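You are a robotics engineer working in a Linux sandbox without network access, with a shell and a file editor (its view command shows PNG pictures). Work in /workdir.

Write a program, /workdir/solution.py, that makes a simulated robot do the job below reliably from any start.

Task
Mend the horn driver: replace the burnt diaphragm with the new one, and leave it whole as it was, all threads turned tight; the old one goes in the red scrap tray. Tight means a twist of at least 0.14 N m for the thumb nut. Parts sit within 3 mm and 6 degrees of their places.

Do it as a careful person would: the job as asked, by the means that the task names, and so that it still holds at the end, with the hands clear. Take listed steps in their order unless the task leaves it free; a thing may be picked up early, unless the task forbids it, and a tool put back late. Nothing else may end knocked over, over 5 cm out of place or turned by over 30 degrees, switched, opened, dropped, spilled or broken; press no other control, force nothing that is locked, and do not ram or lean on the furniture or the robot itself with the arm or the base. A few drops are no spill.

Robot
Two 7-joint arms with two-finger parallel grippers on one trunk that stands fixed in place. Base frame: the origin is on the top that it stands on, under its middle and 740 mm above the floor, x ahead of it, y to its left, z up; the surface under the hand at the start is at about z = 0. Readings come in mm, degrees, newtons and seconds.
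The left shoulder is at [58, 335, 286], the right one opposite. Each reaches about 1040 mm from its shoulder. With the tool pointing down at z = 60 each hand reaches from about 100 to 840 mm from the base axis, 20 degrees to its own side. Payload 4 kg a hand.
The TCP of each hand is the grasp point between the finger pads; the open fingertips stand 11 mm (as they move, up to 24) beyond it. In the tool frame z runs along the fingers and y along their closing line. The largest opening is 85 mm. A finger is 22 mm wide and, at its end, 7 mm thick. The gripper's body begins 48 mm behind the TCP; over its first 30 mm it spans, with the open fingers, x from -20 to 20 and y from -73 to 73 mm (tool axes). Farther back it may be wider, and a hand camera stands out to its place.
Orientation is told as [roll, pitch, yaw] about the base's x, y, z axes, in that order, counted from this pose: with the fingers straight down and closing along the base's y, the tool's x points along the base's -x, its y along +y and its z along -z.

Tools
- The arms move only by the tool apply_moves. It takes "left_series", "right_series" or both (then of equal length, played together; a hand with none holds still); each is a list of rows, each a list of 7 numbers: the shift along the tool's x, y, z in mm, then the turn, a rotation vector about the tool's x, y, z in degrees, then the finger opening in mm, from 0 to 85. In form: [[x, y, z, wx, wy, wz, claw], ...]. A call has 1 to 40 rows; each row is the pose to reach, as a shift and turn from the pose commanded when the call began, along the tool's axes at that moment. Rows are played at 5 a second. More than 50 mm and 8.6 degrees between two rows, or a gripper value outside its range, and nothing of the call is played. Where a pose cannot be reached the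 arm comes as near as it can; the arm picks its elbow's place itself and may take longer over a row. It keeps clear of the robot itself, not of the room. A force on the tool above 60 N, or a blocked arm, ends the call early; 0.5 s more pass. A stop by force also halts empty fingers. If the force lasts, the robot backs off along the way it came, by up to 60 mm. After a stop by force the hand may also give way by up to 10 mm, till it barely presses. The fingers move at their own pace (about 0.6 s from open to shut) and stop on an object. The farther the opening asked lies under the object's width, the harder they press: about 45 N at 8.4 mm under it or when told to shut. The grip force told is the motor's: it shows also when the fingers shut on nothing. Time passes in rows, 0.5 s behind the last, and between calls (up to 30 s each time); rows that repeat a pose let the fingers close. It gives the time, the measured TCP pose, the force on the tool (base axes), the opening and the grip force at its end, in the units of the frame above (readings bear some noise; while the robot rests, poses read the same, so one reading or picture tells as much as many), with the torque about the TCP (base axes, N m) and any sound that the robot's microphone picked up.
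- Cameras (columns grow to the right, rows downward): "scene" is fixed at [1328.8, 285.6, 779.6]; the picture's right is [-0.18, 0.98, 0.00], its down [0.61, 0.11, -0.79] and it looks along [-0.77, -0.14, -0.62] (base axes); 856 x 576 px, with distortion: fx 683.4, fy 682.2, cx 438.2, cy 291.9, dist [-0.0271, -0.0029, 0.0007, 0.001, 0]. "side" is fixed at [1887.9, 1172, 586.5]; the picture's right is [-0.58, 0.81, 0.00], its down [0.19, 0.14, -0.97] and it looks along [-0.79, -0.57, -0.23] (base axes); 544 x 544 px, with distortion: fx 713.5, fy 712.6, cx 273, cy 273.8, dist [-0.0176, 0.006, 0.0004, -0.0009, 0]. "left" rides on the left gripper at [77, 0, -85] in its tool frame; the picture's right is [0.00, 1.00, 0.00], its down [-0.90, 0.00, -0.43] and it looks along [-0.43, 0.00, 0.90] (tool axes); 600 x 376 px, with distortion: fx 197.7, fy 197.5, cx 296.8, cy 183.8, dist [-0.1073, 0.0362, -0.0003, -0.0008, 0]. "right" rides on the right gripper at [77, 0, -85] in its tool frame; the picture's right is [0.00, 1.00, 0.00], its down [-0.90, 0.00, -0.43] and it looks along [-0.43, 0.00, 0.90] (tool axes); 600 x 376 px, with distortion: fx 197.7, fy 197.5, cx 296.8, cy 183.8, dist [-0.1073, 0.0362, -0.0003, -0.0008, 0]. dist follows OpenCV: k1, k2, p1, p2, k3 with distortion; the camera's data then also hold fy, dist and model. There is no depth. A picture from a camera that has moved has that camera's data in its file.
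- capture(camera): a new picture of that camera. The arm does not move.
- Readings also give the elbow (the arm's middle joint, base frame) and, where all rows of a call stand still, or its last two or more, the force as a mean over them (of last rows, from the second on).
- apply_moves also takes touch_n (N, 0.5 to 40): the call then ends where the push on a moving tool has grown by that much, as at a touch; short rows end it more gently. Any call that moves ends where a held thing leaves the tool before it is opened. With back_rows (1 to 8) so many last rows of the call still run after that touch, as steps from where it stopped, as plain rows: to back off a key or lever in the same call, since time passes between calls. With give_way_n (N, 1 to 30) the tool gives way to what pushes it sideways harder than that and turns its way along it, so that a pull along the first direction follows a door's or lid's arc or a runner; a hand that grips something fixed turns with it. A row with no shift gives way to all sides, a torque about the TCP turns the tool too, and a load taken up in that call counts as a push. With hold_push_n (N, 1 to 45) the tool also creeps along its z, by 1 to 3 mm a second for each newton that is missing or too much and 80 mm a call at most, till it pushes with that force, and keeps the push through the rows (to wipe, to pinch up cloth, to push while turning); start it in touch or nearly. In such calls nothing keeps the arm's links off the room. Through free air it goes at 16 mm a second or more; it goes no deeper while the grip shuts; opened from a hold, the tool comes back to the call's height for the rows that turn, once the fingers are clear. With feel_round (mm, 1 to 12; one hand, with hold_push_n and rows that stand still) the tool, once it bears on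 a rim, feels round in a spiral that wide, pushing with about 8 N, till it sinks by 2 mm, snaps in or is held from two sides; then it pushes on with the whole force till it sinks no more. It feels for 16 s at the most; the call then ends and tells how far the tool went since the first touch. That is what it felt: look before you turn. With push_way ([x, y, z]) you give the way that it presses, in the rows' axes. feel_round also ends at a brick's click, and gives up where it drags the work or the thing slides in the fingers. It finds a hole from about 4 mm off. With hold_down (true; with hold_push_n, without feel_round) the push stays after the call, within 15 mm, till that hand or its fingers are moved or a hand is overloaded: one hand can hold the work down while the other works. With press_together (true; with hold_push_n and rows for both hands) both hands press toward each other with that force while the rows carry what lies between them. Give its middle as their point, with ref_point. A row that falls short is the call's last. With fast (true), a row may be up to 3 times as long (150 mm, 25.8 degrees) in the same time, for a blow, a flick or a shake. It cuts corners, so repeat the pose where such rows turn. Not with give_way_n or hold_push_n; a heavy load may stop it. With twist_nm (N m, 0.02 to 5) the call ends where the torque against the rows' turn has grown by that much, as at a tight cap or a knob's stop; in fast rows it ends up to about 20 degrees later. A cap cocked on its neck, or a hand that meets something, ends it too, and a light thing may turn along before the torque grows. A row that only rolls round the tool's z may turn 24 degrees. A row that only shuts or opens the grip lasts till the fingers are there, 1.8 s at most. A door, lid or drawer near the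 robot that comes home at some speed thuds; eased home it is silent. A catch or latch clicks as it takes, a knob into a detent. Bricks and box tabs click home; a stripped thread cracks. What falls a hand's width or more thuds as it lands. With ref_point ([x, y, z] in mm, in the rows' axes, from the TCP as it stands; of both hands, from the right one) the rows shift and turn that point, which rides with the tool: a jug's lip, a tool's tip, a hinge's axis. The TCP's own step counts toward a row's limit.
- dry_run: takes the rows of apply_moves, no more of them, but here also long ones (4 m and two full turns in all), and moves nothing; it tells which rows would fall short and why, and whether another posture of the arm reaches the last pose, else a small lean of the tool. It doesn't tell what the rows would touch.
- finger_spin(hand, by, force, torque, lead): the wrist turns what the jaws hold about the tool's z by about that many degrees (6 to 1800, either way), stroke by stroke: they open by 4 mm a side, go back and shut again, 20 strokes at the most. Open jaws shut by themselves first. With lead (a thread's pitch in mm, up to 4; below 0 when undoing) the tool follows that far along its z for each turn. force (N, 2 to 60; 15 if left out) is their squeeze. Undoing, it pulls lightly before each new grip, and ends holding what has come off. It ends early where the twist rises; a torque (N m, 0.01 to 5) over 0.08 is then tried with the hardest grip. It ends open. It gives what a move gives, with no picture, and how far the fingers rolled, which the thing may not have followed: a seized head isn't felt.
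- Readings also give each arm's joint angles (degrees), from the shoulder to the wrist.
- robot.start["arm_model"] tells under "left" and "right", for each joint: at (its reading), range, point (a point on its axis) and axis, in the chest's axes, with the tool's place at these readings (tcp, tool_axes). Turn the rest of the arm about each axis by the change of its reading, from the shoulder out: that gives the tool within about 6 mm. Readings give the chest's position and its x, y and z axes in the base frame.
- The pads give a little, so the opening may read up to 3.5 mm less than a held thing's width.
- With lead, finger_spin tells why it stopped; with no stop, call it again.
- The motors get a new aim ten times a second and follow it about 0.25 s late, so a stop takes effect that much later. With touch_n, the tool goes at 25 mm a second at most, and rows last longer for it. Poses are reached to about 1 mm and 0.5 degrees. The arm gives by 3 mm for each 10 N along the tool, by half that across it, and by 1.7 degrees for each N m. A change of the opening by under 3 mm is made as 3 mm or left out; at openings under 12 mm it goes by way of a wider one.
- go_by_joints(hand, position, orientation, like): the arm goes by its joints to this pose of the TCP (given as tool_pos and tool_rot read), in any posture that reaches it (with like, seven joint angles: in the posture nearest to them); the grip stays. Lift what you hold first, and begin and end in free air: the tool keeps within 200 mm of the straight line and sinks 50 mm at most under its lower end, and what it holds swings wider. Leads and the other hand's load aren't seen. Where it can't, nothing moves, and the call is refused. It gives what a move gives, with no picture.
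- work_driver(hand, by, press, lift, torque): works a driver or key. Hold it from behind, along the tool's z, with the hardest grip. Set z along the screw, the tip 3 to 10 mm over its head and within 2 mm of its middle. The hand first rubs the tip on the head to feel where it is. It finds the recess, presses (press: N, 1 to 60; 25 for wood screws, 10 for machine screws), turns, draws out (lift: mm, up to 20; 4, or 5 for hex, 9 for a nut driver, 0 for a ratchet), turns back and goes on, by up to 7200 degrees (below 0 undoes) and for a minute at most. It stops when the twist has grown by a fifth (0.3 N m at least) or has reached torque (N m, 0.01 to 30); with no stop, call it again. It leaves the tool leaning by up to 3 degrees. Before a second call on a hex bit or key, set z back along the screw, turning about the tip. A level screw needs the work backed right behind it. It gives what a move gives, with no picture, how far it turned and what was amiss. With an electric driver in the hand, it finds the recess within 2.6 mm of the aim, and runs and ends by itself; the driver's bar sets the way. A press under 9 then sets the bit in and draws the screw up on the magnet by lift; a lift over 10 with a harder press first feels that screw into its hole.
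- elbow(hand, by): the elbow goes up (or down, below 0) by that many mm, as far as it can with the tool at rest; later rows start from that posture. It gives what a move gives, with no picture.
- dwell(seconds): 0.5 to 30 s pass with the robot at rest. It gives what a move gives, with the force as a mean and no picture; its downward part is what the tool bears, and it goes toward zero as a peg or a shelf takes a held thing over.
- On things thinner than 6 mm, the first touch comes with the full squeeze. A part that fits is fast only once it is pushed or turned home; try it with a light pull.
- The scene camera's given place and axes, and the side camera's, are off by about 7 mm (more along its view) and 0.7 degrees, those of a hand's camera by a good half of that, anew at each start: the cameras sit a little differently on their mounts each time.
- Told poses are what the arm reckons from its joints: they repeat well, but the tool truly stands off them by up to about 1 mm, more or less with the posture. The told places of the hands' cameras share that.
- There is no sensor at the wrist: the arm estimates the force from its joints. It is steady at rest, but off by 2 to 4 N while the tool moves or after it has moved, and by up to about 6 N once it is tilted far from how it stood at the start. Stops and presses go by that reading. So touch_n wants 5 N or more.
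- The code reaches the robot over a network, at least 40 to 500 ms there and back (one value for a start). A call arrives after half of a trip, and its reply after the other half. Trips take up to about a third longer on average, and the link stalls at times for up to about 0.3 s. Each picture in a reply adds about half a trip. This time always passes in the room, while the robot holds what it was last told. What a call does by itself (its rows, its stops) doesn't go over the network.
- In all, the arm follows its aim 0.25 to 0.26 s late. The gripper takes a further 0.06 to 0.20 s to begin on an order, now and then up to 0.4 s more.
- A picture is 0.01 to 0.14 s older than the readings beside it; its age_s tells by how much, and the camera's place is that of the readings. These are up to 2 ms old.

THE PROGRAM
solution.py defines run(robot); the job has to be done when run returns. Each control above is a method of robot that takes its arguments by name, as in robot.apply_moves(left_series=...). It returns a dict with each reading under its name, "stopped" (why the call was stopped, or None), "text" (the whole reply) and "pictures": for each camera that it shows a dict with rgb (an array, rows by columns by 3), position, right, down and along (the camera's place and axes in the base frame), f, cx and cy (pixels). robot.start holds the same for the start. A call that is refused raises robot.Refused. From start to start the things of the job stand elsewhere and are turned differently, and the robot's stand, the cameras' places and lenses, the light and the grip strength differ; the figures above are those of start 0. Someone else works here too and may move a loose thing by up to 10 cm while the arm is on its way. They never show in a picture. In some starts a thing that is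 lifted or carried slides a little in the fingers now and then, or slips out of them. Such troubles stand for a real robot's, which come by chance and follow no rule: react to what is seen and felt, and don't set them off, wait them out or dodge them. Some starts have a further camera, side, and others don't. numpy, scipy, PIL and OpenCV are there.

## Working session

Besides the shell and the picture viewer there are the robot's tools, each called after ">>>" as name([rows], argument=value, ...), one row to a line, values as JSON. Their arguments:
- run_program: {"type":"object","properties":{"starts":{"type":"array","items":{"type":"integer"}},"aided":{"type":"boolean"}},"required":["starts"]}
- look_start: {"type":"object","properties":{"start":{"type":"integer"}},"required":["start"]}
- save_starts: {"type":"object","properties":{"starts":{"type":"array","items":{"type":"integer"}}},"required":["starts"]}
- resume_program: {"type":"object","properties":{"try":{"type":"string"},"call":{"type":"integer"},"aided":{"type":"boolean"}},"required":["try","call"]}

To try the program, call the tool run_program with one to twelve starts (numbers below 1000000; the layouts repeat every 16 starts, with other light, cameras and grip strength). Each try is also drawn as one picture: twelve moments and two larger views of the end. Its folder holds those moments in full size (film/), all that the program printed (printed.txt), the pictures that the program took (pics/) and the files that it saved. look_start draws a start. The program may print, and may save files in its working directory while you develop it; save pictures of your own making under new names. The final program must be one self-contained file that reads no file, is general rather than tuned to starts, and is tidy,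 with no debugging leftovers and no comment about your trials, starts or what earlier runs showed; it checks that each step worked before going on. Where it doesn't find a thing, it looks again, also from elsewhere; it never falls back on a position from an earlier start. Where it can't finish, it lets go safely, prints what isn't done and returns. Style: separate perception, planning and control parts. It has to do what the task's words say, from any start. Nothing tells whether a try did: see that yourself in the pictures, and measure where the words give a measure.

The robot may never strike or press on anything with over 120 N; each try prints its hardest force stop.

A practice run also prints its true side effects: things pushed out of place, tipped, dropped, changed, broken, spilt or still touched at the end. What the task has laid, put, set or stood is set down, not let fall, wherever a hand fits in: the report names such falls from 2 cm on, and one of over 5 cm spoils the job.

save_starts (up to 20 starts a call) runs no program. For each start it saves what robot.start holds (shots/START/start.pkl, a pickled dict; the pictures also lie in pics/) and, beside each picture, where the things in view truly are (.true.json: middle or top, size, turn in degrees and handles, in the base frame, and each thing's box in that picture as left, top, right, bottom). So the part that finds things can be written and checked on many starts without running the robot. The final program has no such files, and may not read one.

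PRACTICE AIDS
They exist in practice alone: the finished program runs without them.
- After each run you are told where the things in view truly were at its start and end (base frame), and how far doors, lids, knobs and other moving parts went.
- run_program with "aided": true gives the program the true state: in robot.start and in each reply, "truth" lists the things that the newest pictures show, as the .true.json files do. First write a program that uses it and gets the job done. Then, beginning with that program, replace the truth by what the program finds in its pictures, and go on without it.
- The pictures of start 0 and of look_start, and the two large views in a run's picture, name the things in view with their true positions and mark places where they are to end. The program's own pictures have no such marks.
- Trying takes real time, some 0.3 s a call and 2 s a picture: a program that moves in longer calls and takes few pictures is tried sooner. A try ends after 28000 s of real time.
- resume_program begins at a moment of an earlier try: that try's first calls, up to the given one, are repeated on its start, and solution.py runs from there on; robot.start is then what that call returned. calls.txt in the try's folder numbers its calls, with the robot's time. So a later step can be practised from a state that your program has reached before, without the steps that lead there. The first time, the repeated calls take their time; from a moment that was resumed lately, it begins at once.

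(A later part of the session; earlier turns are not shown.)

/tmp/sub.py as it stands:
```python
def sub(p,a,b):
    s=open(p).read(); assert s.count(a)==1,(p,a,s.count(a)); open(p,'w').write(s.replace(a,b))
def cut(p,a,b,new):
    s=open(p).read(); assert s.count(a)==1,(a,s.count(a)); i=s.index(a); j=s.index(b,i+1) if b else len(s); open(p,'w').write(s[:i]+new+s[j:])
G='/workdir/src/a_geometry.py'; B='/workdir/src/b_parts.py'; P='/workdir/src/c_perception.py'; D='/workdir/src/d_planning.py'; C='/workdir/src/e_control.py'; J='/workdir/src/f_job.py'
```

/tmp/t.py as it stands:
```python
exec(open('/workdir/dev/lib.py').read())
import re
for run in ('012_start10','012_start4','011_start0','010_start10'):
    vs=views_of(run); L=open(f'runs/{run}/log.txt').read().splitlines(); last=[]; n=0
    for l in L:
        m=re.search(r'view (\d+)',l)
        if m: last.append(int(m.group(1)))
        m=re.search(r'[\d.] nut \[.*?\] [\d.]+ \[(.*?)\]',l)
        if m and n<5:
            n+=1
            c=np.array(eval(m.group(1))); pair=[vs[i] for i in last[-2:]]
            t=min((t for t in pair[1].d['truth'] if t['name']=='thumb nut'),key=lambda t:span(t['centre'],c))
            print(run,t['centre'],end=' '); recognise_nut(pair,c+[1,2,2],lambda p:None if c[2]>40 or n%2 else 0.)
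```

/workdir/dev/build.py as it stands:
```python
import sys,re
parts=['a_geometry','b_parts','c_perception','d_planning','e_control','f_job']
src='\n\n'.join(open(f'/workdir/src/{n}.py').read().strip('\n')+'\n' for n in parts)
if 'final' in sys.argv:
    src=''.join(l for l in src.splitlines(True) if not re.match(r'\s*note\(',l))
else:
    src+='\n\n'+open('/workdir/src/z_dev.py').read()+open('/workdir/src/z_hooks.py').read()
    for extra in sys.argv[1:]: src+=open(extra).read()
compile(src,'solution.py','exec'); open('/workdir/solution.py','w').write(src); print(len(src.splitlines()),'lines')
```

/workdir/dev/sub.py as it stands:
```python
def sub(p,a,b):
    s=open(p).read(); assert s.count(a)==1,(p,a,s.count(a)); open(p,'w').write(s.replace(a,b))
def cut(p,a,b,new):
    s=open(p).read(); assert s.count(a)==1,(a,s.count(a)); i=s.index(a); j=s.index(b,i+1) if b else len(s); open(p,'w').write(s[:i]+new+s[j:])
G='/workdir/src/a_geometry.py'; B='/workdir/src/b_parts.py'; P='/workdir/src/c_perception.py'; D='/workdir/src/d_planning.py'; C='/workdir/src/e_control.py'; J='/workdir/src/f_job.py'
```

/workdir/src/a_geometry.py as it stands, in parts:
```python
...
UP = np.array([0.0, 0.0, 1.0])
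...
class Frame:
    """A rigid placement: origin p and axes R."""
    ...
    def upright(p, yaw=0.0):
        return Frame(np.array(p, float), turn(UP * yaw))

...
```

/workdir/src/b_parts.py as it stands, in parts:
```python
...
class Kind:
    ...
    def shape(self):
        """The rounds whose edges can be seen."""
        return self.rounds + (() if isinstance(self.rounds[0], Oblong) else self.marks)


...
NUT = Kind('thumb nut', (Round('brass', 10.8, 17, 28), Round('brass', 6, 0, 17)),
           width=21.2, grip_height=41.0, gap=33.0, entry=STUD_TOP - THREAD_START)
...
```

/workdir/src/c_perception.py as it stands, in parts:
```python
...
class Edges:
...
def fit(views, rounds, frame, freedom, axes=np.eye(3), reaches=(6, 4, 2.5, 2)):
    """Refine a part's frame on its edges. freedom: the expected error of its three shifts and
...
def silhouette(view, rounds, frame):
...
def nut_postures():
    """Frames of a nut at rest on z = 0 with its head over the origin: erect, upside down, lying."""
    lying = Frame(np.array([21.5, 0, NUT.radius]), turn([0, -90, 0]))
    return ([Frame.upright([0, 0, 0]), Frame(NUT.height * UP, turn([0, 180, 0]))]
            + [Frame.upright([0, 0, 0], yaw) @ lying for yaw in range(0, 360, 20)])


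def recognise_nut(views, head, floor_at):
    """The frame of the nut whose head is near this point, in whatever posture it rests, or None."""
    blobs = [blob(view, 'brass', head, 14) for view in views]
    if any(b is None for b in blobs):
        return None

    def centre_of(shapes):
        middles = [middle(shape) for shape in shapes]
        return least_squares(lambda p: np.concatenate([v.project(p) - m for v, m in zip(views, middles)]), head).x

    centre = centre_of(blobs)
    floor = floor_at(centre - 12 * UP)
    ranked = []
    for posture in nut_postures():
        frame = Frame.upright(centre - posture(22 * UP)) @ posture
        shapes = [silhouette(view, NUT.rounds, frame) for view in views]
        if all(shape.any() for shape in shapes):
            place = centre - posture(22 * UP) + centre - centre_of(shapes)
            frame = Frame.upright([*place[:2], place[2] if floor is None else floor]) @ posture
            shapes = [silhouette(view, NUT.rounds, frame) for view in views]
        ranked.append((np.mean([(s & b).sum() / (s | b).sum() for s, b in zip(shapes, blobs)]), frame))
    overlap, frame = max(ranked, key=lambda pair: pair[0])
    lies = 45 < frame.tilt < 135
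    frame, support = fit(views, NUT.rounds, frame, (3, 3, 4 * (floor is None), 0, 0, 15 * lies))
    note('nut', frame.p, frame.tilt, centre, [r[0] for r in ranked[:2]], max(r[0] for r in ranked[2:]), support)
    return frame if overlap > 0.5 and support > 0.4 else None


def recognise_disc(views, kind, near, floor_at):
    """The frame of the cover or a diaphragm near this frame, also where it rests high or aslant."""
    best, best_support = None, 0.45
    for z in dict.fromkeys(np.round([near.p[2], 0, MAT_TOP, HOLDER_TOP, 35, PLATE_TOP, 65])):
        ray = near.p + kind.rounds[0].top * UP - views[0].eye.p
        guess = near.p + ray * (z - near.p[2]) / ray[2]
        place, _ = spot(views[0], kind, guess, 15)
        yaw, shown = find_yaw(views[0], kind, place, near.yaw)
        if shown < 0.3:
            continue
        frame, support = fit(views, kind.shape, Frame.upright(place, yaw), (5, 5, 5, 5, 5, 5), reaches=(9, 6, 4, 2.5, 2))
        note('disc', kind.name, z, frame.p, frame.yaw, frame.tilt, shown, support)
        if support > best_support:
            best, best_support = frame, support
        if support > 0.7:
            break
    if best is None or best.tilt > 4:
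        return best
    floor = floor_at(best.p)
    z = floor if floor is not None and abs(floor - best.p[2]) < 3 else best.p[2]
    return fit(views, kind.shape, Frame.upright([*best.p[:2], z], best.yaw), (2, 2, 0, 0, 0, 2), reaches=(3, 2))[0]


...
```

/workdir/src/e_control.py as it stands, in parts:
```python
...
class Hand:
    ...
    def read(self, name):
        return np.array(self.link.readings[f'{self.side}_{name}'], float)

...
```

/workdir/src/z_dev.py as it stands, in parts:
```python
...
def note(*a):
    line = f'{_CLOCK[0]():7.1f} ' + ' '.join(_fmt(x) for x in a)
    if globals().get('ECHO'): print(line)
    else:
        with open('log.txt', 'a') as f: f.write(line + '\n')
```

```bash
cd /workdir && cat dev/lib.py && python3 - <<'E'
exec(open('/workdir/dev/sub.py').read())
cut(P,"    ranked = []\n    for posture in nut_postures():","def recognise_disc",'''    matches = []
    for posture in nut_postures():
        frame = Frame.upright(centre - posture(22 * UP)) @ posture
        shapes = [silhouette(view, NUT.rounds, frame) for view in views]
        if all(shape.any() for shape in shapes):
            place = centre - posture(22 * UP) + centre - centre_of(shapes)
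            frame = Frame.upright([*place[:2], place[2] if floor is None else floor]) @ posture
            shapes = [silhouette(view, NUT.rounds, frame) for view in views]
        matches.append((np.mean([(s & b).sum() / (s | b).sum() for s, b in zip(shapes, blobs)]), frame))
    best, best_score = None, 0
    for overlap, frame in (matches[0], matches[1], max(matches[2:], key=lambda match: match[0])):
        lies = 45 < frame.tilt < 135
        frame, support = fit(views, NUT.rounds, frame, (3, 3, 4 * (floor is None), 0, 0, 15 * lies))
        score = 2 * overlap + support + 0.1 * (frame.tilt < 45)
        note('nut', frame.p, frame.tilt, centre, floor, overlap, support, score)
        if overlap > 0.5 and support > 0.4 and score > best_score:
            best, best_score = frame, score
    return best


''')
E
python3 dev/build.py; sed -i 's/print(run,t\[.centre.\],end=. .)/print(run,t["centre"])/' /tmp/t.py; python3 /tmp/t.py 2>&1 | cut -c1-150
```

```text
import sys,time,pickle; sys.path.insert(0,'/workdir/dev')
from data import *
import os
exec(''.join(open(f'/workdir/src/{n}.py').read() for n in ('a_geometry','b_parts','c_perception','d_planning','e_control','f_job','z_dev') if os.path.exists(f'/workdir/src/{n}.py')))
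ECHO=True
def build(d):
    cams={s:Camera(d['views']['start_'+s]['pic'],Frame(d['views']['start_'+s]['p'],d['views']['start_'+s]['R'])) for s in ('left','right')}
    V={k:View(v['pic'],cams[v['side']],Frame(v['p'],v['R']),85) for k,v in d['views'].items()}
    S=[k for k in V if k[-1].isdigit() or k.startswith('start')]
    for s in cams: cams[s].learn_wood([V[k] for k in S if s in k])
    return cams,V,S
def draw(view, rounds, frame, scale=4, half=60, centre=None, reach=2.5):
    c=view.project(frame([0,0,10]) if centre is None else centre).astype(int)
    im=cv2.resize(np.uint8(view.rgb)[...,::-1],None,fx=scale,fy=scale,interpolation=cv2.INTER_CUBIC)
    for one,pts,t,o in outline(rounds,frame.inverse()(view.eye.p)):
        if len(pts):
          for p,s in zip(view.project(frame(pts)),view.shows(frame(pts))):
            if s: cv2.circle(im,tuple(np.int32((p+.5)*scale)),1,(0,255,0),-1)
    im=cv2.copyMakeBorder(im,*[half*scale]*4,cv2.BORDER_CONSTANT)
    c=np.clip(c,0,[599,375])
    return im[c[1]*scale:(c[1]+2*half)*scale,c[0]*scale:(c[0]+2*half)*scale]
def sheet(ims,cols,name='/tmp/a.png'):
    ims=list(ims)
    while len(ims)%cols: ims.append(ims[0]*0)
    cv2.imwrite(name,np.vstack([np.hstack(ims[i:i+cols]) for i in range(0,len(ims),cols)]))
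def views_of(run):
    out=[]
    for d in pickle.load(open(f'/workdir/runs/{run}/views.pkl','rb')):
        pic=dict(d['pic']); pic['rgb']=cv2.imdecode(pic['rgb'],1); tool=Frame(d['p'],d['R'])
        cam=Camera(pic,tool); cam.mount=Frame(*d['mount']); cam.wood=d['wood']; cam.calibrated=d['calibrated']
        v=View(pic,cam,tool,d['opening']); v.d=d; v.side=d['side']; v.hold=d['hold'] and Frame(*d['hold']); v.load=d['load']; out.append(v)
    for v in out:
        if v.camera.wood is None: v.camera.wood=next((w.camera.wood for w in out if w.side==v.side and w.camera.wood is not None),None)
    return out
2100 lines
012_start10 [335.0, 115.0, 14.0]
    0.0 nut [334.96, 114.96, -0.05] 0.0 [335.28, 114.89, 21.48] None 0.86 0.92 2.74
    0.0 nut [335.15, 114.96, 43.53] 180.0 [335.28, 114.89, 21.48] None 0.85 0.73 2.44
    0.0 nut [317.88, 115.67, 16.68] 90.0 [335.28, 114.89, 21.48] None 0.62 0.45 1.68
012_start10 [236.0, 356.0, 75.0]
    0.0 nut [235.8, 356.46, 61.58] 0.0 [235.41, 356.88, 86.23] None 0.73 0.76 2.31
    0.0 nut [236.09, 356.32, 106.98] 180.0 [235.41, 356.88, 86.23] None 0.73 0.59 2.06
    0.0 nut [215.08, 362.63, 85.47] 90.0 [235.41, 356.88, 86.23] None 0.56 0.43 1.55
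012_start10 [236.0, 356.0, 75.0]
    0.0 nut [235.53, 356.81, 60.4] 0.0 [235.42, 357.28, 85.53] None 0.69 0.8 2.29
    0.0 nut [235.55, 356.81, 105.0] 180.0 [235.42, 357.28, 85.53] None 0.71 0.74 2.17
    0.0 nut [230.55, 338.25, 81.34] 90.0 [235.42, 357.28, 85.53] None 0.54 0.34 1.42
012_start10 [236.0, 356.0, 75.0]
    0.0 nut [235.36, 356.71, 61.22] 0.0 [235.24, 357.35, 85.57] None 0.71 0.79 2.31
    0.0 nut [235.42, 356.67, 105.94] 180.0 [235.24, 357.35, 85.57] None 0.73 0.75 2.21
    0.0 nut [215.04, 356.12, 80.75] 90.0 [235.24, 357.35, 85.57] None 0.55 0.47 1.57
012_start10 [229.0, 347.0, 75.0]
    0.0 nut [229.42, 346.81, 60.58] 0.0 [229.96, 346.7, 81.93] None 0.74 0.94 2.52
    0.0 nut [229.5, 346.74, 104.94] 180.0 [229.96, 346.7, 81.93] None 0.77 0.82 2.37
    0.0 nut [214.77, 355.98, 77.59] 90.0 [229.96, 346.7, 81.93] None 0.56 0.43 1.55
012_start4 [381.0, 221.0, 14.0]
    0.0 nut [380.42, 220.42, -0.31] 0.0 [381.12, 219.76, 19.79] None 0.9 0.93 2.84
    0.0 nut [380.52, 220.36, 44.17] 180.0 [381.12, 219.76, 19.79] None 0.89 0.82 2.6
    0.0 nut [364.4, 231.59, 20.07] 90.0 [381.12, 219.76, 19.79] None 0.65 0.46 1.76
012_start4 [365.0, 295.0, 14.0]
    0.0 nut [364.85, 294.97, 0.0] 0.0 [365.5, 294.64, 20.36] 0.0 0.88 0.97 2.83
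    0.0 nut [369.23, 293.08, 28.0] 180.0 [365.5, 294.64, 20.36] 0.0 0.75 0.45 1.95
    0.0 nut [351.53, 303.68, 10.8] 90.0 [365.5, 294.64, 20.36] 0.0 0.68 0.4 1.76
012_start4 [230.0, 130.0, 14.0]
    0.0 nut [230.03, 129.96, 0.13] 0.0 [229.5, 129.95, 23.65] None 0.81 0.92 2.64
    0.0 nut [230.05, 129.88, 44.54] 180.0 [229.5, 129.95, 23.65] None 0.81 0.78 2.4
    0.0 nut [221.89, 113.51, 24.01] 90.0 [229.5, 129.95, 23.65] None 0.63 0.38 1.64
011_start0 [545.0, 444.0, 14.0]
    0.0 nut [545.38, 444.74, -0.25] 0.0 [545.11, 444.15, 20.86] None 0.9 0.96 2.87
    0.0 nut [545.4, 444.7, 44.31] 180.0 [545.11, 444.15, 20.86] None 0.88 0.84 2.61
    0.0 nut [549.94, 463.93, 19.12] 90.0 [545.11, 444.15, 20.86] None 0.63 0.48 1.74
011_start0 [395.0, 250.0, 14.0]
    0.0 nut [394.89, 250.41, 0.0] 0.0 [394.52, 249.25, 19.24] 0.0 0.88 0.96 2.82
    0.0 nut [393.4, 246.2, 28.0] 180.0 [394.52, 249.25, 19.24] 0.0 0.77 0.44 1.98
    0.0 nut [403.42, 265.88, 10.8] 90.0 [394.52, 249.25, 19.24] 0.0 0.68 0.44 1.8
011_start0 [500.0, 400.0, 14.0]
    0.0 nut [500.23, 400.08, 0.14] 0.0 [499.66, 399.39, 20.43] None 0.88 1.0 2.87
    0.0 nut [500.2, 400.06, 44.91] 180.0 [499.66, 399.39, 20.43] None 0.89 0.86 2.63
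    0.0 nut [510.64, 417.38, 19.99] 90.0 [499.66, 399.39, 20.43] None 0.63 0.49 1.75
010_start10 [333.0, 115.0, 14.0]
    0.0 nut [333.47, 114.79, 0.84] 0.0 [332.92, 114.72, 21.6] None 0.87 0.92 2.75
    0.0 nut [333.43, 114.89, 44.51] 180.0 [332.92, 114.72, 21.6] None 0.86 0.78 2.49
    0.0 nut [353.31, 113.98, 20.45] 90.0 [332.92, 114.72, 21.6] None 0.63 0.51 1.76
010_start10 [333.0, 115.0, 14.0]
    0.0 nut [333.41, 115.15, 0.0] 0.0 [333.77, 115.08, 21.34] 0.0 0.88 0.91 2.76
    0.0 nut [336.8, 115.4, 28.0] 180.0 [333.77, 115.08, 21.34] 0.0 0.72 0.3 1.75
    0.0 nut [320.2, 114.92, 10.8] 90.0 [333.77, 115.08, 21.34] 0.0 0.66 0.47 1.8
010_start10 [337.0, 115.0, 14.0]
    0.0 nut [337.55, 115.47, -0.79] 0.0 [337.71, 115.42, 20.75] None 0.87 0.91 2.75
    0.0 nut [337.69, 115.42, 42.65] 180.0 [337.71, 115.42, 20.75] None 0.86 0.75 2.47
    0.0 nut [319.14, 114.77, 18.01] 90.0 [337.71, 115.42, 20.75] None 0.63 0.44 1.69
010_start10 [336.0, 115.0, 14.0]
    0.0 nut [336.1, 115.19, 0.0] 0.0 [336.62, 115.16, 21.03] 0.0 0.88 0.91 2.76
    0.0 nut [339.81, 114.83, 28.0] 180.0 [336.62, 115.16, 21.03] 0.0 0.73 0.39 1.84
    0.0 nut [322.86, 115.51, 10.8] 90.0 [336.62, 115.16, 21.03] 0.0 0.68 0.44 1.79
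010_start10 [335.0, 115.0, 14.0]
    0.0 nut [334.99, 114.92, 0.07] 0.0 [335.53, 114.9, 21.17] None 0.86 0.89 2.72
    0.0 nut [335.2, 114.92, 44.0] 180.0 [335.53, 114.9, 21.17] None 0.86 0.76 2.48
    0.0 nut [316.81, 114.87, 18.41] 90.0 [335.53, 114.9, 21.17] None 0.63 0.45 1.71
```

>>> run_program(starts=[1,2,3,5,6,7,8,9], aided=true)

```text
start 1: the program ran to its end; ended at 629 s after 238 calls; force stops 0; side effects: none; picture: runs/014_start1/film.png
truly, at the start (base frame, mm): horn driver middle [294.0, 242.0, 34.0], turned 108.0 degrees; new diaphragm middle [721.0, -423.0, 27.0], turned 4.0 degrees; driver back cover middle [294.0, 242.0, 62.0], turned 108.0 degrees; thumb nut middle [254.0, 230.0, 71.0], turned 108.0 degrees; thumb nut middle [325.0, 214.0, 71.0], turned 108.0 degrees; thumb nut middle [303.0, 284.0, 71.0], turned 108.0 degrees; red scrap tray top [700.0, -285.0, 15.0], turned -179.0 degrees; horn driver leaflet middle [656.0, -33.0, 133.0], turned -2.0 degrees; teal tour t-shirt middle [734.0, 249.0, 41.0], its own corners (two of the hem, then the upper outer ends) [[690.0, 113.0, 2.0], [716.0, 249.0, 1.0], [811.0, 163.0, 3.0], [655.0, 179.0, 1.0]], the middle of its top edge [743.0, 388.0, 9.0], 13% lying open
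truly, at the end (base frame, mm): horn driver middle [295.0, 242.0, 34.0], turned 108.0 degrees; new diaphragm middle [721.0, -423.0, 27.0], turned 4.0 degrees; driver back cover middle [294.0, 243.0, 62.0], turned 108.0 degrees; thumb nut middle [216.0, 146.0, 14.0], turned -103.0 degrees; thumb nut middle [261.0, 25.0, 14.0], turned -135.0 degrees; thumb nut middle [350.0, 25.0, 14.0], turned -165.0 degrees; red scrap tray top [700.0, -285.0, 15.0], turned -179.0 degrees
the cover slipped out of the fingers; trying again
the cover is not where it was; trying again
the right hand fell short of [ 260. -677.  380.]; trying again
the right hand fell short of [ 260. -677.  380.]; trying again
the right hand fell short of [272. 188. 200.]; trying again
Stopped, as the right hand fell short of [272. 188. 200.]. Not done: take off cover; put the burnt diaphragm in the tray; fit the new diaphragm; fit the cover; screw on thumb nut 1; screw on thumb nut 2; screw on thumb nut 3; check the driver; check the tray.
t 628.7

start 2: the program ran to its end; ended at 1263 s after 475 calls; force stops 0; side effects: none; picture: runs/014_start2/film.png
truly, at the start (base frame, mm): horn driver middle [333.0, 396.0, 34.0], turned 174.0 degrees; new diaphragm middle [696.0, -240.0, 27.0], turned -3.0 degrees; driver back cover middle [333.0, 396.0, 62.0], turned 174.0 degrees; thumb nut middle [328.0, 354.0, 71.0], turned 174.0 degrees; thumb nut middle [371.0, 413.0, 71.0], turned 174.0 degrees; thumb nut middle [299.0, 421.0, 71.0], turned 174.0 degrees; red scrap tray top [677.0, -115.0, 15.0], turned -62.0 degrees; teal tour t-shirt middle [584.0, 449.0, 41.0], its own corners (two of the hem, then the upper outer ends) [[540.0, 313.0, 2.0], [566.0, 449.0, 1.0],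 [661.0, 363.0, 3.0], [505.0, 379.0, 1.0]], the middle of its top edge [593.0, 588.0, 9.0], 13% lying open; horn driver leaflet middle [532.0, 141.0, 133.0], turned 7.0 degrees; horn driver work board middle [539.0, -172.0, 10.0], turned -3.0 degrees
truly, at the end (base frame, mm): horn driver middle [332.0, 398.0, 34.0], turned 173.0 degrees; new diaphragm middle [331.0, 397.0, 59.0], turned 173.0 degrees; driver back cover middle [331.0, 398.0, 61.0], turned 173.0 degrees; thumb nut middle [327.0, 356.0, 71.0], turned -117.0 degrees; thumb nut middle [370.0, 414.0, 71.0], turned -92.0 degrees; thumb nut middle [298.0, 423.0, 71.0], turned -128.0 degrees; burnt diaphragm middle [678.0, -115.0, 23.0], turned -92.0 degrees; red scrap tray top [677.0, -115.0, 15.0], turned -62.0 degrees
the burnt diaphragm slipped out of the fingers; trying again
the cover slipped out of the fingers; trying again
the cover does not sink into its seat; trying again
the thumb nut 1 slipped out of the fingers; trying again
The horn driver is mended.
t 1262.7

start 3: the program ran to its end; ended at 1213 s after 410 calls; force stops 0; side effects: none; picture: runs/014_start3/film.png
truly, at the start (base frame, mm): horn driver middle [357.0, 266.0, 34.0], turned -91.0 degrees; new diaphragm middle [718.0, -448.0, 27.0], turned 0.0 degrees; driver back cover middle [357.0, 266.0, 62.0], turned -91.0 degrees; thumb nut middle [399.0, 265.0, 71.0], turned -91.0 degrees; thumb nut middle [337.0, 302.0, 71.0], turned -91.0 degrees; thumb nut middle [335.0, 230.0, 71.0], turned -91.0 degrees; red scrap tray top [643.0, -272.0, 15.0], turned 89.0 degrees; horn driver leaflet middle [632.0, -100.0, 133.0], turned 0.0 degrees; teal tour t-shirt middle [734.0, 249.0, 41.0], its own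 corners (two of the hem, then the upper outer ends) [[690.0, 113.0, 2.0], [716.0, 249.0, 1.0], [811.0, 163.0, 3.0], [655.0, 179.0, 1.0]], the middle of its top edge [743.0, 388.0, 9.0], 13% lying open
truly, at the end (base frame, mm): horn driver middle [357.0, 264.0, 34.0], turned -91.0 degrees; new diaphragm middle [357.0, 263.0, 59.0], turned -92.0 degrees; driver back cover middle [358.0, 264.0, 61.0], turned -92.0 degrees; thumb nut middle [399.0, 263.0, 71.0], turned 130.0 degrees; thumb nut middle [337.0, 301.0, 71.0], turned 158.0 degrees; thumb nut middle [335.0, 228.0, 71.0], turned -15.0 degrees; burnt diaphragm middle [645.0, -272.0, 23.0], turned -60.0 degrees; red scrap tray top [643.0, -272.0, 15.0], turned 89.0 degrees
The horn driver is mended.
t 1212.7

start 5: the program ran to its end; ended at 1206 s after 414 calls; force stops 0; side effects: none; picture: runs/014_start5/film.png
truly, at the start (base frame, mm): horn driver middle [407.0, 407.0, 34.0], turned 129.0 degrees; new diaphragm middle [677.0, -261.0, 27.0], turned 2.0 degrees; driver back cover middle [407.0, 407.0, 62.0], turned 129.0 degrees; thumb nut middle [374.0, 380.0, 71.0], turned 129.0 degrees; thumb nut middle [446.0, 392.0, 71.0], turned 129.0 degrees; thumb nut middle [400.0, 448.0, 71.0], turned 129.0 degrees; red scrap tray top [637.0, -89.0, 15.0], turned -81.0 degrees; horn driver leaflet middle [540.0, 119.0, 133.0], turned -5.0 degrees; horn driver work board middle [515.0, -207.0, 10.0], turned 2.0 degrees; scrap tray middle [637.0, -89.0, 24.0], turned -81.0 degrees; teal tour t-shirt middle [684.0, 449.0, 41.0], its own corners (two of the hem, then the upper outer ends) [[640.0, 313.0, 2.0], [666.0, 449.0, 1.0], [761.0, 363.0, 3.0], [605.0, 379.0, 1.0]],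 the middle of its top edge [693.0, 588.0, 9.0], 13% lying open
truly, at the end (base frame, mm): horn driver middle [407.0, 408.0, 34.0], turned 131.0 degrees; new diaphragm middle [407.0, 408.0, 59.0], turned 130.0 degrees; driver back cover middle [408.0, 408.0, 61.0], turned 131.0 degrees; thumb nut middle [375.0, 380.0, 71.0], turned -158.0 degrees; thumb nut middle [447.0, 394.0, 71.0], turned -147.0 degrees; thumb nut middle [399.0, 449.0, 71.0], turned -76.0 degrees; burnt diaphragm middle [637.0, -90.0, 23.0], turned 114.0 degrees; red scrap tray top [637.0, -89.0, 15.0], turned -81.0 degrees
The horn driver is mended.
t 1206.1

start 6: the program ran to its end; ended at 1055 s after 380 calls; force stops 0; side effects: none; picture: runs/014_start6/film.png
truly, at the start (base frame, mm): horn driver middle [361.0, 171.0, 34.0], turned -178.0 degrees; new diaphragm middle [736.0, -409.0, 27.0], turned -3.0 degrees; driver back cover middle [361.0, 171.0, 62.0], turned -178.0 degrees; thumb nut middle [363.0, 129.0, 71.0], turned -178.0 degrees; thumb nut middle [396.0, 194.0, 71.0], turned -178.0 degrees; thumb nut middle [324.0, 191.0, 71.0], turned -178.0 degrees; red scrap tray top [703.0, -222.0, 15.0], turned 52.0 degrees; teal tour t-shirt middle [684.0, 299.0, 41.0], its own corners (two of the hem, then the upper outer ends) [[640.0, 163.0, 2.0], [666.0, 299.0, 1.0], [761.0, 213.0, 3.0], [605.0, 229.0, 1.0]], the middle of its top edge [693.0, 438.0, 9.0], 13% lying open; horn driver leaflet middle [642.0, -29.0, 133.0], turned 1.0 degrees
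truly, at the end (base frame, mm): horn driver middle [359.0, 171.0, 34.0], turned -177.0 degrees; new diaphragm middle [359.0, 172.0, 59.0], turned -176.0 degrees; driver back cover middle [359.0, 170.0, 61.0], turned -177.0 degrees; thumb nut middle [362.0, 129.0, 71.0], turned 156.0 degrees; thumb nut middle [394.0, 194.0, 71.0], turned -46.0 degrees; thumb nut middle [322.0, 189.0, 71.0], turned -96.0 degrees; burnt diaphragm middle [704.0, -223.0, 23.0], turned -173.0 degrees; red scrap tray top [703.0, -222.0, 15.0], turned 52.0 degrees
The horn driver is mended.
t 1054.8

start 7: the program ran to its end; ended at 1155 s after 431 calls; force stops 0; side effects: none; picture: runs/014_start7/film.png
truly, at the start (base frame, mm): horn driver middle [364.0, 369.0, 34.0], turned -141.0 degrees; new diaphragm middle [718.0, -222.0, 27.0], turned 7.0 degrees; driver back cover middle [364.0, 369.0, 62.0], turned -141.0 degrees; thumb nut middle [390.0, 337.0, 71.0], turned -141.0 degrees; thumb nut middle [379.0, 409.0, 71.0], turned -141.0 degrees; thumb nut middle [322.0, 363.0, 71.0], turned -141.0 degrees; red scrap tray top [654.0, -52.0, 15.0], turned -77.0 degrees; horn driver leaflet middle [574.0, 147.0, 133.0], turned -4.0 degrees; horn driver work board middle [552.0, -181.0, 10.0], turned 7.0 degrees; scrap tray middle [654.0, -52.0, 24.0], turned -77.0 degrees; teal tour t-shirt middle [734.0, 449.0, 41.0], its own corners (two of the hem, then the upper outer ends) [[690.0, 313.0, 2.0], [716.0, 449.0, 1.0], [811.0, 363.0, 3.0], [655.0, 379.0, 1.0]], the middle of its top edge [743.0, 588.0, 9.0], 13% lying open
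truly, at the end (base frame, mm): horn driver middle [364.0, 369.0, 34.0], turned -143.0 degrees; new diaphragm middle [364.0, 368.0, 59.0], turned -143.0 degrees; driver back cover middle [364.0, 368.0, 61.0], turned -143.0 degrees; thumb nut middle [389.0, 335.0, 71.0], turned -83.0 degrees; thumb nut middle [380.0, 407.0, 71.0], turned -32.0 degrees; thumb nut middle [322.0, 364.0, 71.0], turned -45.0 degrees; burnt diaphragm middle [654.0, -53.0, 23.0], turned 118.0 degrees; red scrap tray top [654.0, -52.0, 15.0], turned -77.0 degrees
the burnt diaphragm is not where it was; trying again
The horn driver is mended.
t 1154.5

start 8: the program ran to its end; ended at 1116 s after 410 calls; force stops 0; side effects: none; picture: runs/014_start8/film.png
truly, at the start (base frame, mm): horn driver middle [437.0, 284.0, 34.0], turned 107.0 degrees; new diaphragm middle [766.0, -359.0, 27.0], turned -7.0 degrees; driver back cover middle [437.0, 284.0, 62.0], turned 107.0 degrees; thumb nut middle [397.0, 271.0, 71.0], turned 107.0 degrees; thumb nut middle [468.0, 255.0, 71.0], turned 107.0 degrees; thumb nut middle [447.0, 325.0, 71.0], turned 107.0 degrees; red scrap tray top [739.0, -197.0, 15.0], turned 73.0 degrees; horn driver leaflet middle [614.0, 64.0, 133.0], turned -4.0 degrees; teal tour t-shirt middle [734.0, 349.0, 41.0], its own corners (two of the hem, then the upper outer ends) [[690.0, 213.0, 2.0], [716.0, 349.0, 1.0], [811.0, 263.0, 3.0], [655.0, 279.0, 1.0]], the middle of its top edge [743.0, 488.0, 9.0], 13% lying open; horn driver work board middle [615.0, -280.0, 10.0], turned -7.0 degrees
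truly, at the end (base frame, mm): horn driver middle [438.0, 283.0, 34.0], turned 107.0 degrees; new diaphragm middle [438.0, 283.0, 59.0], turned 108.0 degrees; driver back cover middle [437.0, 283.0, 61.0], turned -133.0 degrees; thumb nut middle [468.0, 254.0, 71.0], turned -162.0 degrees; thumb nut middle [447.0, 324.0, 71.0], turned 142.0 degrees; thumb nut middle [397.0, 271.0, 71.0], turned -122.0 degrees; burnt diaphragm middle [739.0, -197.0, 23.0], turned 102.0 degrees; red scrap tray top [739.0, -197.0, 15.0], turned 73.0 degrees
the horn driver is not where it was; trying again
The horn driver is mended.
t 1116.1

start 9: the program ran to its end; ended at 1169 s after 387 calls; force stops 0; side effects: none; picture: runs/014_start9/film.png
truly, at the start (base frame, mm): horn driver middle [286.0, 172.0, 34.0], turned -157.0 degrees; new diaphragm middle [680.0, -410.0, 27.0], turned -3.0 degrees; driver back cover middle [286.0, 172.0, 62.0], turned -157.0 degrees; thumb nut middle [302.0, 134.0, 71.0], turned -157.0 degrees; thumb nut middle [311.0, 206.0, 71.0], turned -157.0 degrees; thumb nut middle [244.0, 177.0, 71.0], turned -157.0 degrees; red scrap tray top [715.0, -226.0, 15.0], turned -139.0 degrees; teal tour t-shirt middle [684.0, 299.0, 41.0], its own corners (two of the hem, then the upper outer ends) [[640.0, 163.0, 2.0], [666.0, 299.0, 1.0], [761.0, 213.0, 3.0], [605.0, 229.0, 1.0]], the middle of its top edge [693.0, 438.0, 9.0], 13% lying open; horn driver leaflet middle [630.0, 11.0, 133.0], turned 7.0 degrees; horn driver work board middle [523.0, -342.0, 10.0], turned -3.0 degrees
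truly, at the end (base frame, mm): horn driver middle [286.0, 172.0, 34.0], turned -157.0 degrees; new diaphragm middle [287.0, 172.0, 59.0], turned -156.0 degrees; driver back cover middle [286.0, 173.0, 61.0], turned -156.0 degrees; thumb nut middle [302.0, 134.0, 71.0], turned 1.0 degrees; thumb nut middle [311.0, 206.0, 71.0], turned -46.0 degrees; thumb nut middle [244.0, 177.0, 71.0], turned -63.0 degrees; burnt diaphragm middle [715.0, -226.0, 23.0], turned -154.0 degrees; red scrap tray top [715.0, -226.0, 15.0], turned -139.0 degrees
The horn driver is mended.
t 1168.8
```

```bash
cd /workdir; cat dev/lg.sh; sh dev/lg.sh runs/014_start1 'undo|sink|turner' 230 | sed -n '/STEP take off cover/,$p' | head -90
```

```text
#!/bin/bash
# usage: lg.sh run_dir [exclude regex]
sed -E 's/stopped in row ([0-9]+) \((left|right) hand\): the force on the tool changed by as much as was asked[^[]*got/TOUCH\1/; s/-0\.0\b/0/g; s/\.0\b//g; s/, /,/g' runs/$1/log.txt | grep -Ev "${2:- view | undo |#[0-9]+ apply_moves TOUCH| sink | elbow | bare }" | cut -c1-${3:-190}sed: can't read runs/runs/014_start1/log.txt: No such file or directory
```

```bash
cd /workdir && bash dev/lg.sh 014_start1 'undo|sink|turner' 330 | sed -n '/STEP take off cover/,$p' | head -90
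```

```text
  452 STEP take off cover
  452    state 4 call 159
  452 move cover [('right',np.float64(73),False),('left',np.float64(80.5),False)] [294.07,242.52,80,-102.61,0,0]
  461.3 elbow [104.27,-406.93,696.89] [181.9,-375,686] [115,-401.1,697.1]
  464.9    #163 view 24 left [286,198,201,-100] horn driv [295,242,34] 108; new diaph [721,-423,27] 4; driver ba [295,242,62] 108; thumb nut [216,146,14] -103; thumb nut [261,25,14] -135; thumb nut [350,25,14] -165; red scrap [700,-285,15] -179
  464.9 measure horn driver [295.6,242.97,1.76] -13.03 0.95 0.91 0.97
  466.9    #165 view 25 left [288,199,106,-101] horn driv [295,242,34] 108; new diaph [721,-423,27] 4; driver ba [295,242,62] 108; thumb nut [216,146,14] -103; thumb nut [261,25,14] -135; thumb nut [350,25,14] -165; red scrap [700,-285,15] -179
  466.9 measure horn driver [295.45,242.71,0.9] -13.09 0.95 0.99 0.93
  470.9    #167 view 26 left [253,258,131,-201] horn driv [295,242,34] 108; new diaph [721,-423,27] 4; driver ba [295,242,62] 108; thumb nut [216,146,14] -103; thumb nut [261,25,14] -135; thumb nut [350,25,14] -165; red scrap [700,-285,15] -179
  470.9 measure horn driver [294.24,241.15,1.13] -12.81 0.94 0.95 0.98
  474.9    #169 view 27 left [317,280,106,-300] horn driv [295,242,34] 108; new diaph [721,-423,27] 4; driver ba [295,242,62] 108; thumb nut [216,146,14] -103; thumb nut [261,25,14] -135; thumb nut [350,25,14] -165; red scrap [700,-285,15] -179
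  474.9 measure horn driver [293.26,242.28,1.23] -12.66 0.96 0.99 0.86
  476.7    #171 view 28 left [293,243,131,-300] horn driv [295,242,34] 108; new diaph [721,-423,27] 4; driver ba [295,242,62] 108; thumb nut [216,146,14] -103; thumb nut [261,25,14] -135; thumb nut [350,25,14] -165; red scrap [700,-285,15] -179
  476.7 measure horn driver [293.14,241.96,0.77] -12.67 0.94 0.99 0.95
  476.7 calibrate [0.14,-0.77,1.17,0.14,-0.25,-0.23,-0.08,0.05,0.04,0.4] [0.99,0.95,1,0.86,0.94]
  483.3    #173 view 29 left [284,198,120,-103] horn driv [295,242,34] 108; new diaph [721,-423,27] 4; driver ba [295,242,62] 108; thumb nut [216,146,14] -103; thumb nut [261,25,14] -135; thumb nut [350,25,14] -165; red scrap [700,-285,15] -179
  483.3 measure horn driver [294.55,242.15,0] -12.8 0.94 0.98 0.95
  483.3 move cover [('right',np.float64(73.2),False),('left',np.float64(80.9),False)] [294.55,242.15,80,-102.8,0,0]
  488.8 grasp cover 60.9 30.9
  490.5    #177 apply_moves stopped in row 5 (left hand): the held thing left the tool; the commanded pose is now the measured one stopped in row 5 (left hand): the held thing left the tool; the commanded pose is now the measured one
  490.5 TROUBLE the cover slipped out of the fingers
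  498.5 elbow [101.95,402.59,697.99] [43.9,445.1,691] [81,415.9,698]
  503.7    #183 view 30 right [271,187,200,-112] horn driv [295,242,34] 108; new diaph [721,-423,27] 4; driver ba [294,243,62] 108; thumb nut [216,146,14] -103; thumb nut [261,25,14] -135; thumb nut [350,25,14] -165; red scrap [700,-285,15] -179
  503.7 search cover [0.51,0,0.95] [[300,240],[-100,-800],[295,245]]
  507.9    #185 view 31 right [354,229,230,-13] horn driv [295,242,34] 108; new diaph [721,-423,27] 4; driver ba [294,243,62] 108; thumb nut [216,146,14] -103; thumb nut [261,25,14] -135; thumb nut [350,25,14] -165; red scrap [700,-285,15] -179
  507.9 search cover [0.51,0,0.94] [[300,240],[-100,-800],[295,245]]
  507.9 move cover [('right',np.float64(72.8),False),('left',np.float64(80.5),False)] [295,245,80,-102.8,0,0]
  518.8    #188 view 32 left [283,196,146,-103] horn driv [295,242,34] 108; new diaph [721,-423,27] 4; driver ba [294,243,62] 108; thumb nut [216,146,14] -103; thumb nut [261,25,14] -135; thumb nut [350,25,14] -165; red scrap [700,-285,15] -179
  518.8 spot cover [294.4,242.4,52] 0.95
  520.5    #190 view 33 left [294,242,120,-103] horn driv [295,242,34] 108; new diaph [721,-423,27] 4; driver ba [294,243,62] 108; thumb nut [216,146,14] -103; thumb nut [261,25,14] -135; thumb nut [350,25,14] -165; red scrap [700,-285,15] -179
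  522.5    #192 view 34 left [303,193,145,-80] horn driv [295,242,34] 108; new diaph [721,-423,27] 4; driver ba [294,243,62] 108; thumb nut [216,146,14] -103; thumb nut [261,25,14] -135; thumb nut [350,25,14] -165; red scrap [700,-285,15] -179
  522.5 spot cover [293.8,243.8,52] 0.95
  524.2    #194 view 35 left [294,244,119,-65] horn driv [295,242,34] 108; new diaph [721,-423,27] 4; driver ba [294,243,62] 108; thumb nut [216,146,14] -103; thumb nut [261,25,14] -135; thumb nut [350,25,14] -165; red scrap [700,-285,15] -179
  528    #196 view 36 left [246,229,146,-163] horn driv [295,242,34] 108; new diaph [721,-423,27] 4; driver ba [294,243,62] 108; thumb nut [216,146,14] -103; thumb nut [261,25,14] -135; thumb nut [350,25,14] -165; red scrap [700,-285,15] -179
  528 spot cover [295.2,243.2,52] 0.94
  530    #198 view 37 left [295,243,119,-163] horn driv [295,242,34] 108; new diaph [721,-423,27] 4; driver ba [294,243,62] 108; thumb nut [216,146,14] -103; thumb nut [261,25,14] -135; thumb nut [350,25,14] -165; red scrap [700,-285,15] -179
  530 TROUBLE the cover is not where it was
  541.7    #203 view 38 right [270,187,197,-112] horn driv [295,242,34] 108; new diaph [721,-423,27] 4; driver ba [294,243,62] 108; thumb nut [216,146,14] -103; thumb nut [261,25,14] -135; thumb nut [350,25,14] -165; red scrap [700,-285,15] -179
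  541.7 search cover [0.04,0,0] [[285,165],[-100,-800],[-100,-800]]
  545.9    #205 view 39 right [354,230,232,-12] horn driv [295,242,34] 108; new diaph [721,-423,27] 4; driver ba [294,243,62] 108; thumb nut [216,146,14] -103; thumb nut [261,25,14] -135; thumb nut [350,25,14] -165; red scrap [700,-285,15] -179
  545.9 search cover [0,0,0] [[290,165],[-100,-800],[-100,-800]]
  552.5    #207 view 40 right [244,276,230,-212] horn driv [295,242,34] 108; new diaph [721,-423,27] 4; driver ba [294,243,62] 108; thumb nut [216,146,14] -103; thumb nut [261,25,14] -135; thumb nut [350,25,14] -165; red scrap [700,-285,15] -179
  552.5 search cover [0.02,0,0] [[235,295],[-100,-800],[-100,-800]]
  559    #209 view 41 right [330,-60,380,-10] horn driv [295,242,34] 108; new diaph [721,-423,27] 4; driver ba [294,243,62] 108; thumb nut [216,146,14] -103; thumb nut [261,25,14] -135; thumb nut [350,25,14] -165; red scrap [700,-285,15] -179
  559 search cover [0.03,0,0] [[235,295],[280,-235],[-100,-800]]
  562.6    #211 view 42 right [540,-81,379,-90] horn driv [295,242,34] 108; new diaph [721,-423,27] 4; driver ba [294,243,62] 108; thumb nut [216,146,14] -103; thumb nut [261,25,14] -135; thumb nut [350,25,14] -165; red scrap [700,-285,15] -179; scrap tra [700,-285,24] -179
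  562.6 search cover [0.06,0,0] [[700,-120],[280,-235],[-100,-800]]
  565.4    #213 view 43 right [580,-330,379,-90] horn driv [295,242,34] 108; new diaph [721,-423,27] 4; driver ba [294,243,62] 108; thumb nut [216,146,14] -103; thumb nut [261,25,14] -135; thumb nut [350,25,14] -165; red scrap [700,-285,15] -179; horn driv [557,-374,10] 4; scrap tra [700,-285,24] -179
  565.4 search cover [0.11,0,0] [[825,-125],[280,-235],[-100,-800]]
  571.3    #215 view 44 right [620,-330,380,-270] horn driv [295,242,34] 108; new diaph [721,-423,27] 4; driver ba [294,243,62] 108; thumb nut [216,146,14] -103; thumb nut [261,25,14] -135; thumb nut [350,25,14] -165; red scrap [700,-285,15] -179; scrap tra [700,-285,24] -179; horn driv [557,-374,10] 4
  571.3 search cover [0.11,0,0] [[825,-125],[280,-235],[-100,-800]]
  575.1    #217 view 45 right [350,-420,380,-180] horn driv [295,242,34] 108; new diaph [721,-423,27] 4; driver ba [294,243,62] 108; thumb nut [216,146,14] -103; thumb nut [261,25,14] -135; thumb nut [350,25,14] -165; red scrap [700,-285,15] -179; horn driv [557,-374,10] 4
  575.1 search cover [0.21,0,0] [[280,325],[280,-235],[-100,-800]]
  577.8    #218 apply_moves None 
  577.8 TROUBLE the right hand fell short of [ 260. -677.  380.]
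  584.1    #220 view 46 right [270,188,199,-112] horn driv [295,242,34] 108; new diaph [721,-423,27] 4; driver ba [294,243,62] 108; thumb nut [216,146,14] -103; thumb nut [261,25,14] -135; thumb nut [350,25,14] -165; red scrap [700,-285,15] -179
  584.1 search cover [0.03,0,0] [[285,165],[-100,-800],[-100,-800]]
  588.3    #222 view 47 right [354,230,230,-12] horn driv [295,242,34] 108; new diaph [721,-423,27] 4; driver ba [294,243,62] 108; thumb nut [216,146,14] -103; thumb nut [261,25,14] -135; thumb nut [350,25,14] -165; red scrap [700,-285,15] -179
  588.3 search cover [0,0,0] [[290,165],[-100,-800],[-100,-800]]
  594.9    #224 view 48 right [245,275,230,-212] horn driv [295,242,34] 108; new diaph [721,-423,27] 4; driver ba [294,243,62] 108; thumb nut [216,146,14] -103; thumb nut [261,25,14] -135; thumb nut [350,25,14] -165; red scrap [700,-285,15] -179
  594.9 search cover [0.02,0,0] [[230,200],[-100,-800],[-100,-800]]
  601.5    #226 view 49 right [329,-60,381,-10] horn driv [295,242,34] 108; new diaph [721,-423,27] 4; driver ba [294,243,62] 108; thumb nut [216,146,14] -103; thumb nut [261,25,14] -135; thumb nut [350,25,14] -165; red scrap [700,-285,15] -179
  601.5 search cover [0.03,0,0] [[235,295],[290,-235],[-100,-800]]
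  605    #228 view 50 right [540,-80,378,-90] horn driv [295,242,34] 108; new diaph [721,-423,27] 4; driver ba [294,243,62] 108; thumb nut [216,146,14] -103; thumb nut [261,25,14] -135; thumb nut [350,25,14] -165; red scrap [700,-285,15] -179; scrap tra [700,-285,24] -179
  605 search cover [0.06,0,0] [[700,-120],[290,-235],[-100,-800]]
  607.8    #230 view 51 right [580,-330,380,-90] horn driv [295,242,34] 108; new diaph [721,-423,27] 4; driver ba [294,243,62] 108; thumb nut [216,146,14] -103; thumb nut [261,25,14] -135; thumb nut [350,25,14] -165; red scrap [700,-285,15] -179; horn driv [557,-374,10] 4; scrap tra [700,-285,24] -179
  607.8 search cover [0.1,0,0] [[825,-120],[290,-235],[-100,-800]]
  613.7    #232 view 52 right [621,-330,380,-270] horn driv [295,242,34] 108; new diaph [721,-423,27] 4; driver ba [294,243,62] 108; thumb nut [216,146,14] -103; thumb nut [261,25,14] -135; thumb nut [350,25,14] -165; red scrap [700,-285,15] -179; scrap tra [700,-285,24] -179; horn driv [557,-374,10] 4
  613.7 search cover [0.1,0,0] [[825,-120],[290,-235],[-100,-800]]
  617.5    #234 view 53 right [350,-420,380,-180] horn driv [295,242,34] 108; new diaph [721,-423,27] 4; driver ba [294,243,62] 108; thumb nut [216,146,14] -103; thumb nut [261,25,14] -135; thumb nut [350,25,14] -165; red scrap [700,-285,15] -179; horn driv [557,-374,10] 4
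  617.5 search cover [0.21,0,0] [[275,325],[290,-235],[-100,-800]]
  620    #235 apply_moves None 
  620 TROUBLE the right hand fell short of [ 260. -677.  380.]
  623.9    #236 apply_moves None 
  623.9 TROUBLE the right hand fell short of [272. 188. 200.]
  624.7    #237 apply_moves None 
  624.7 TROUBLE the right hand fell short of [272. 188. 200.]
  628.7    #238 apply_moves None 
```

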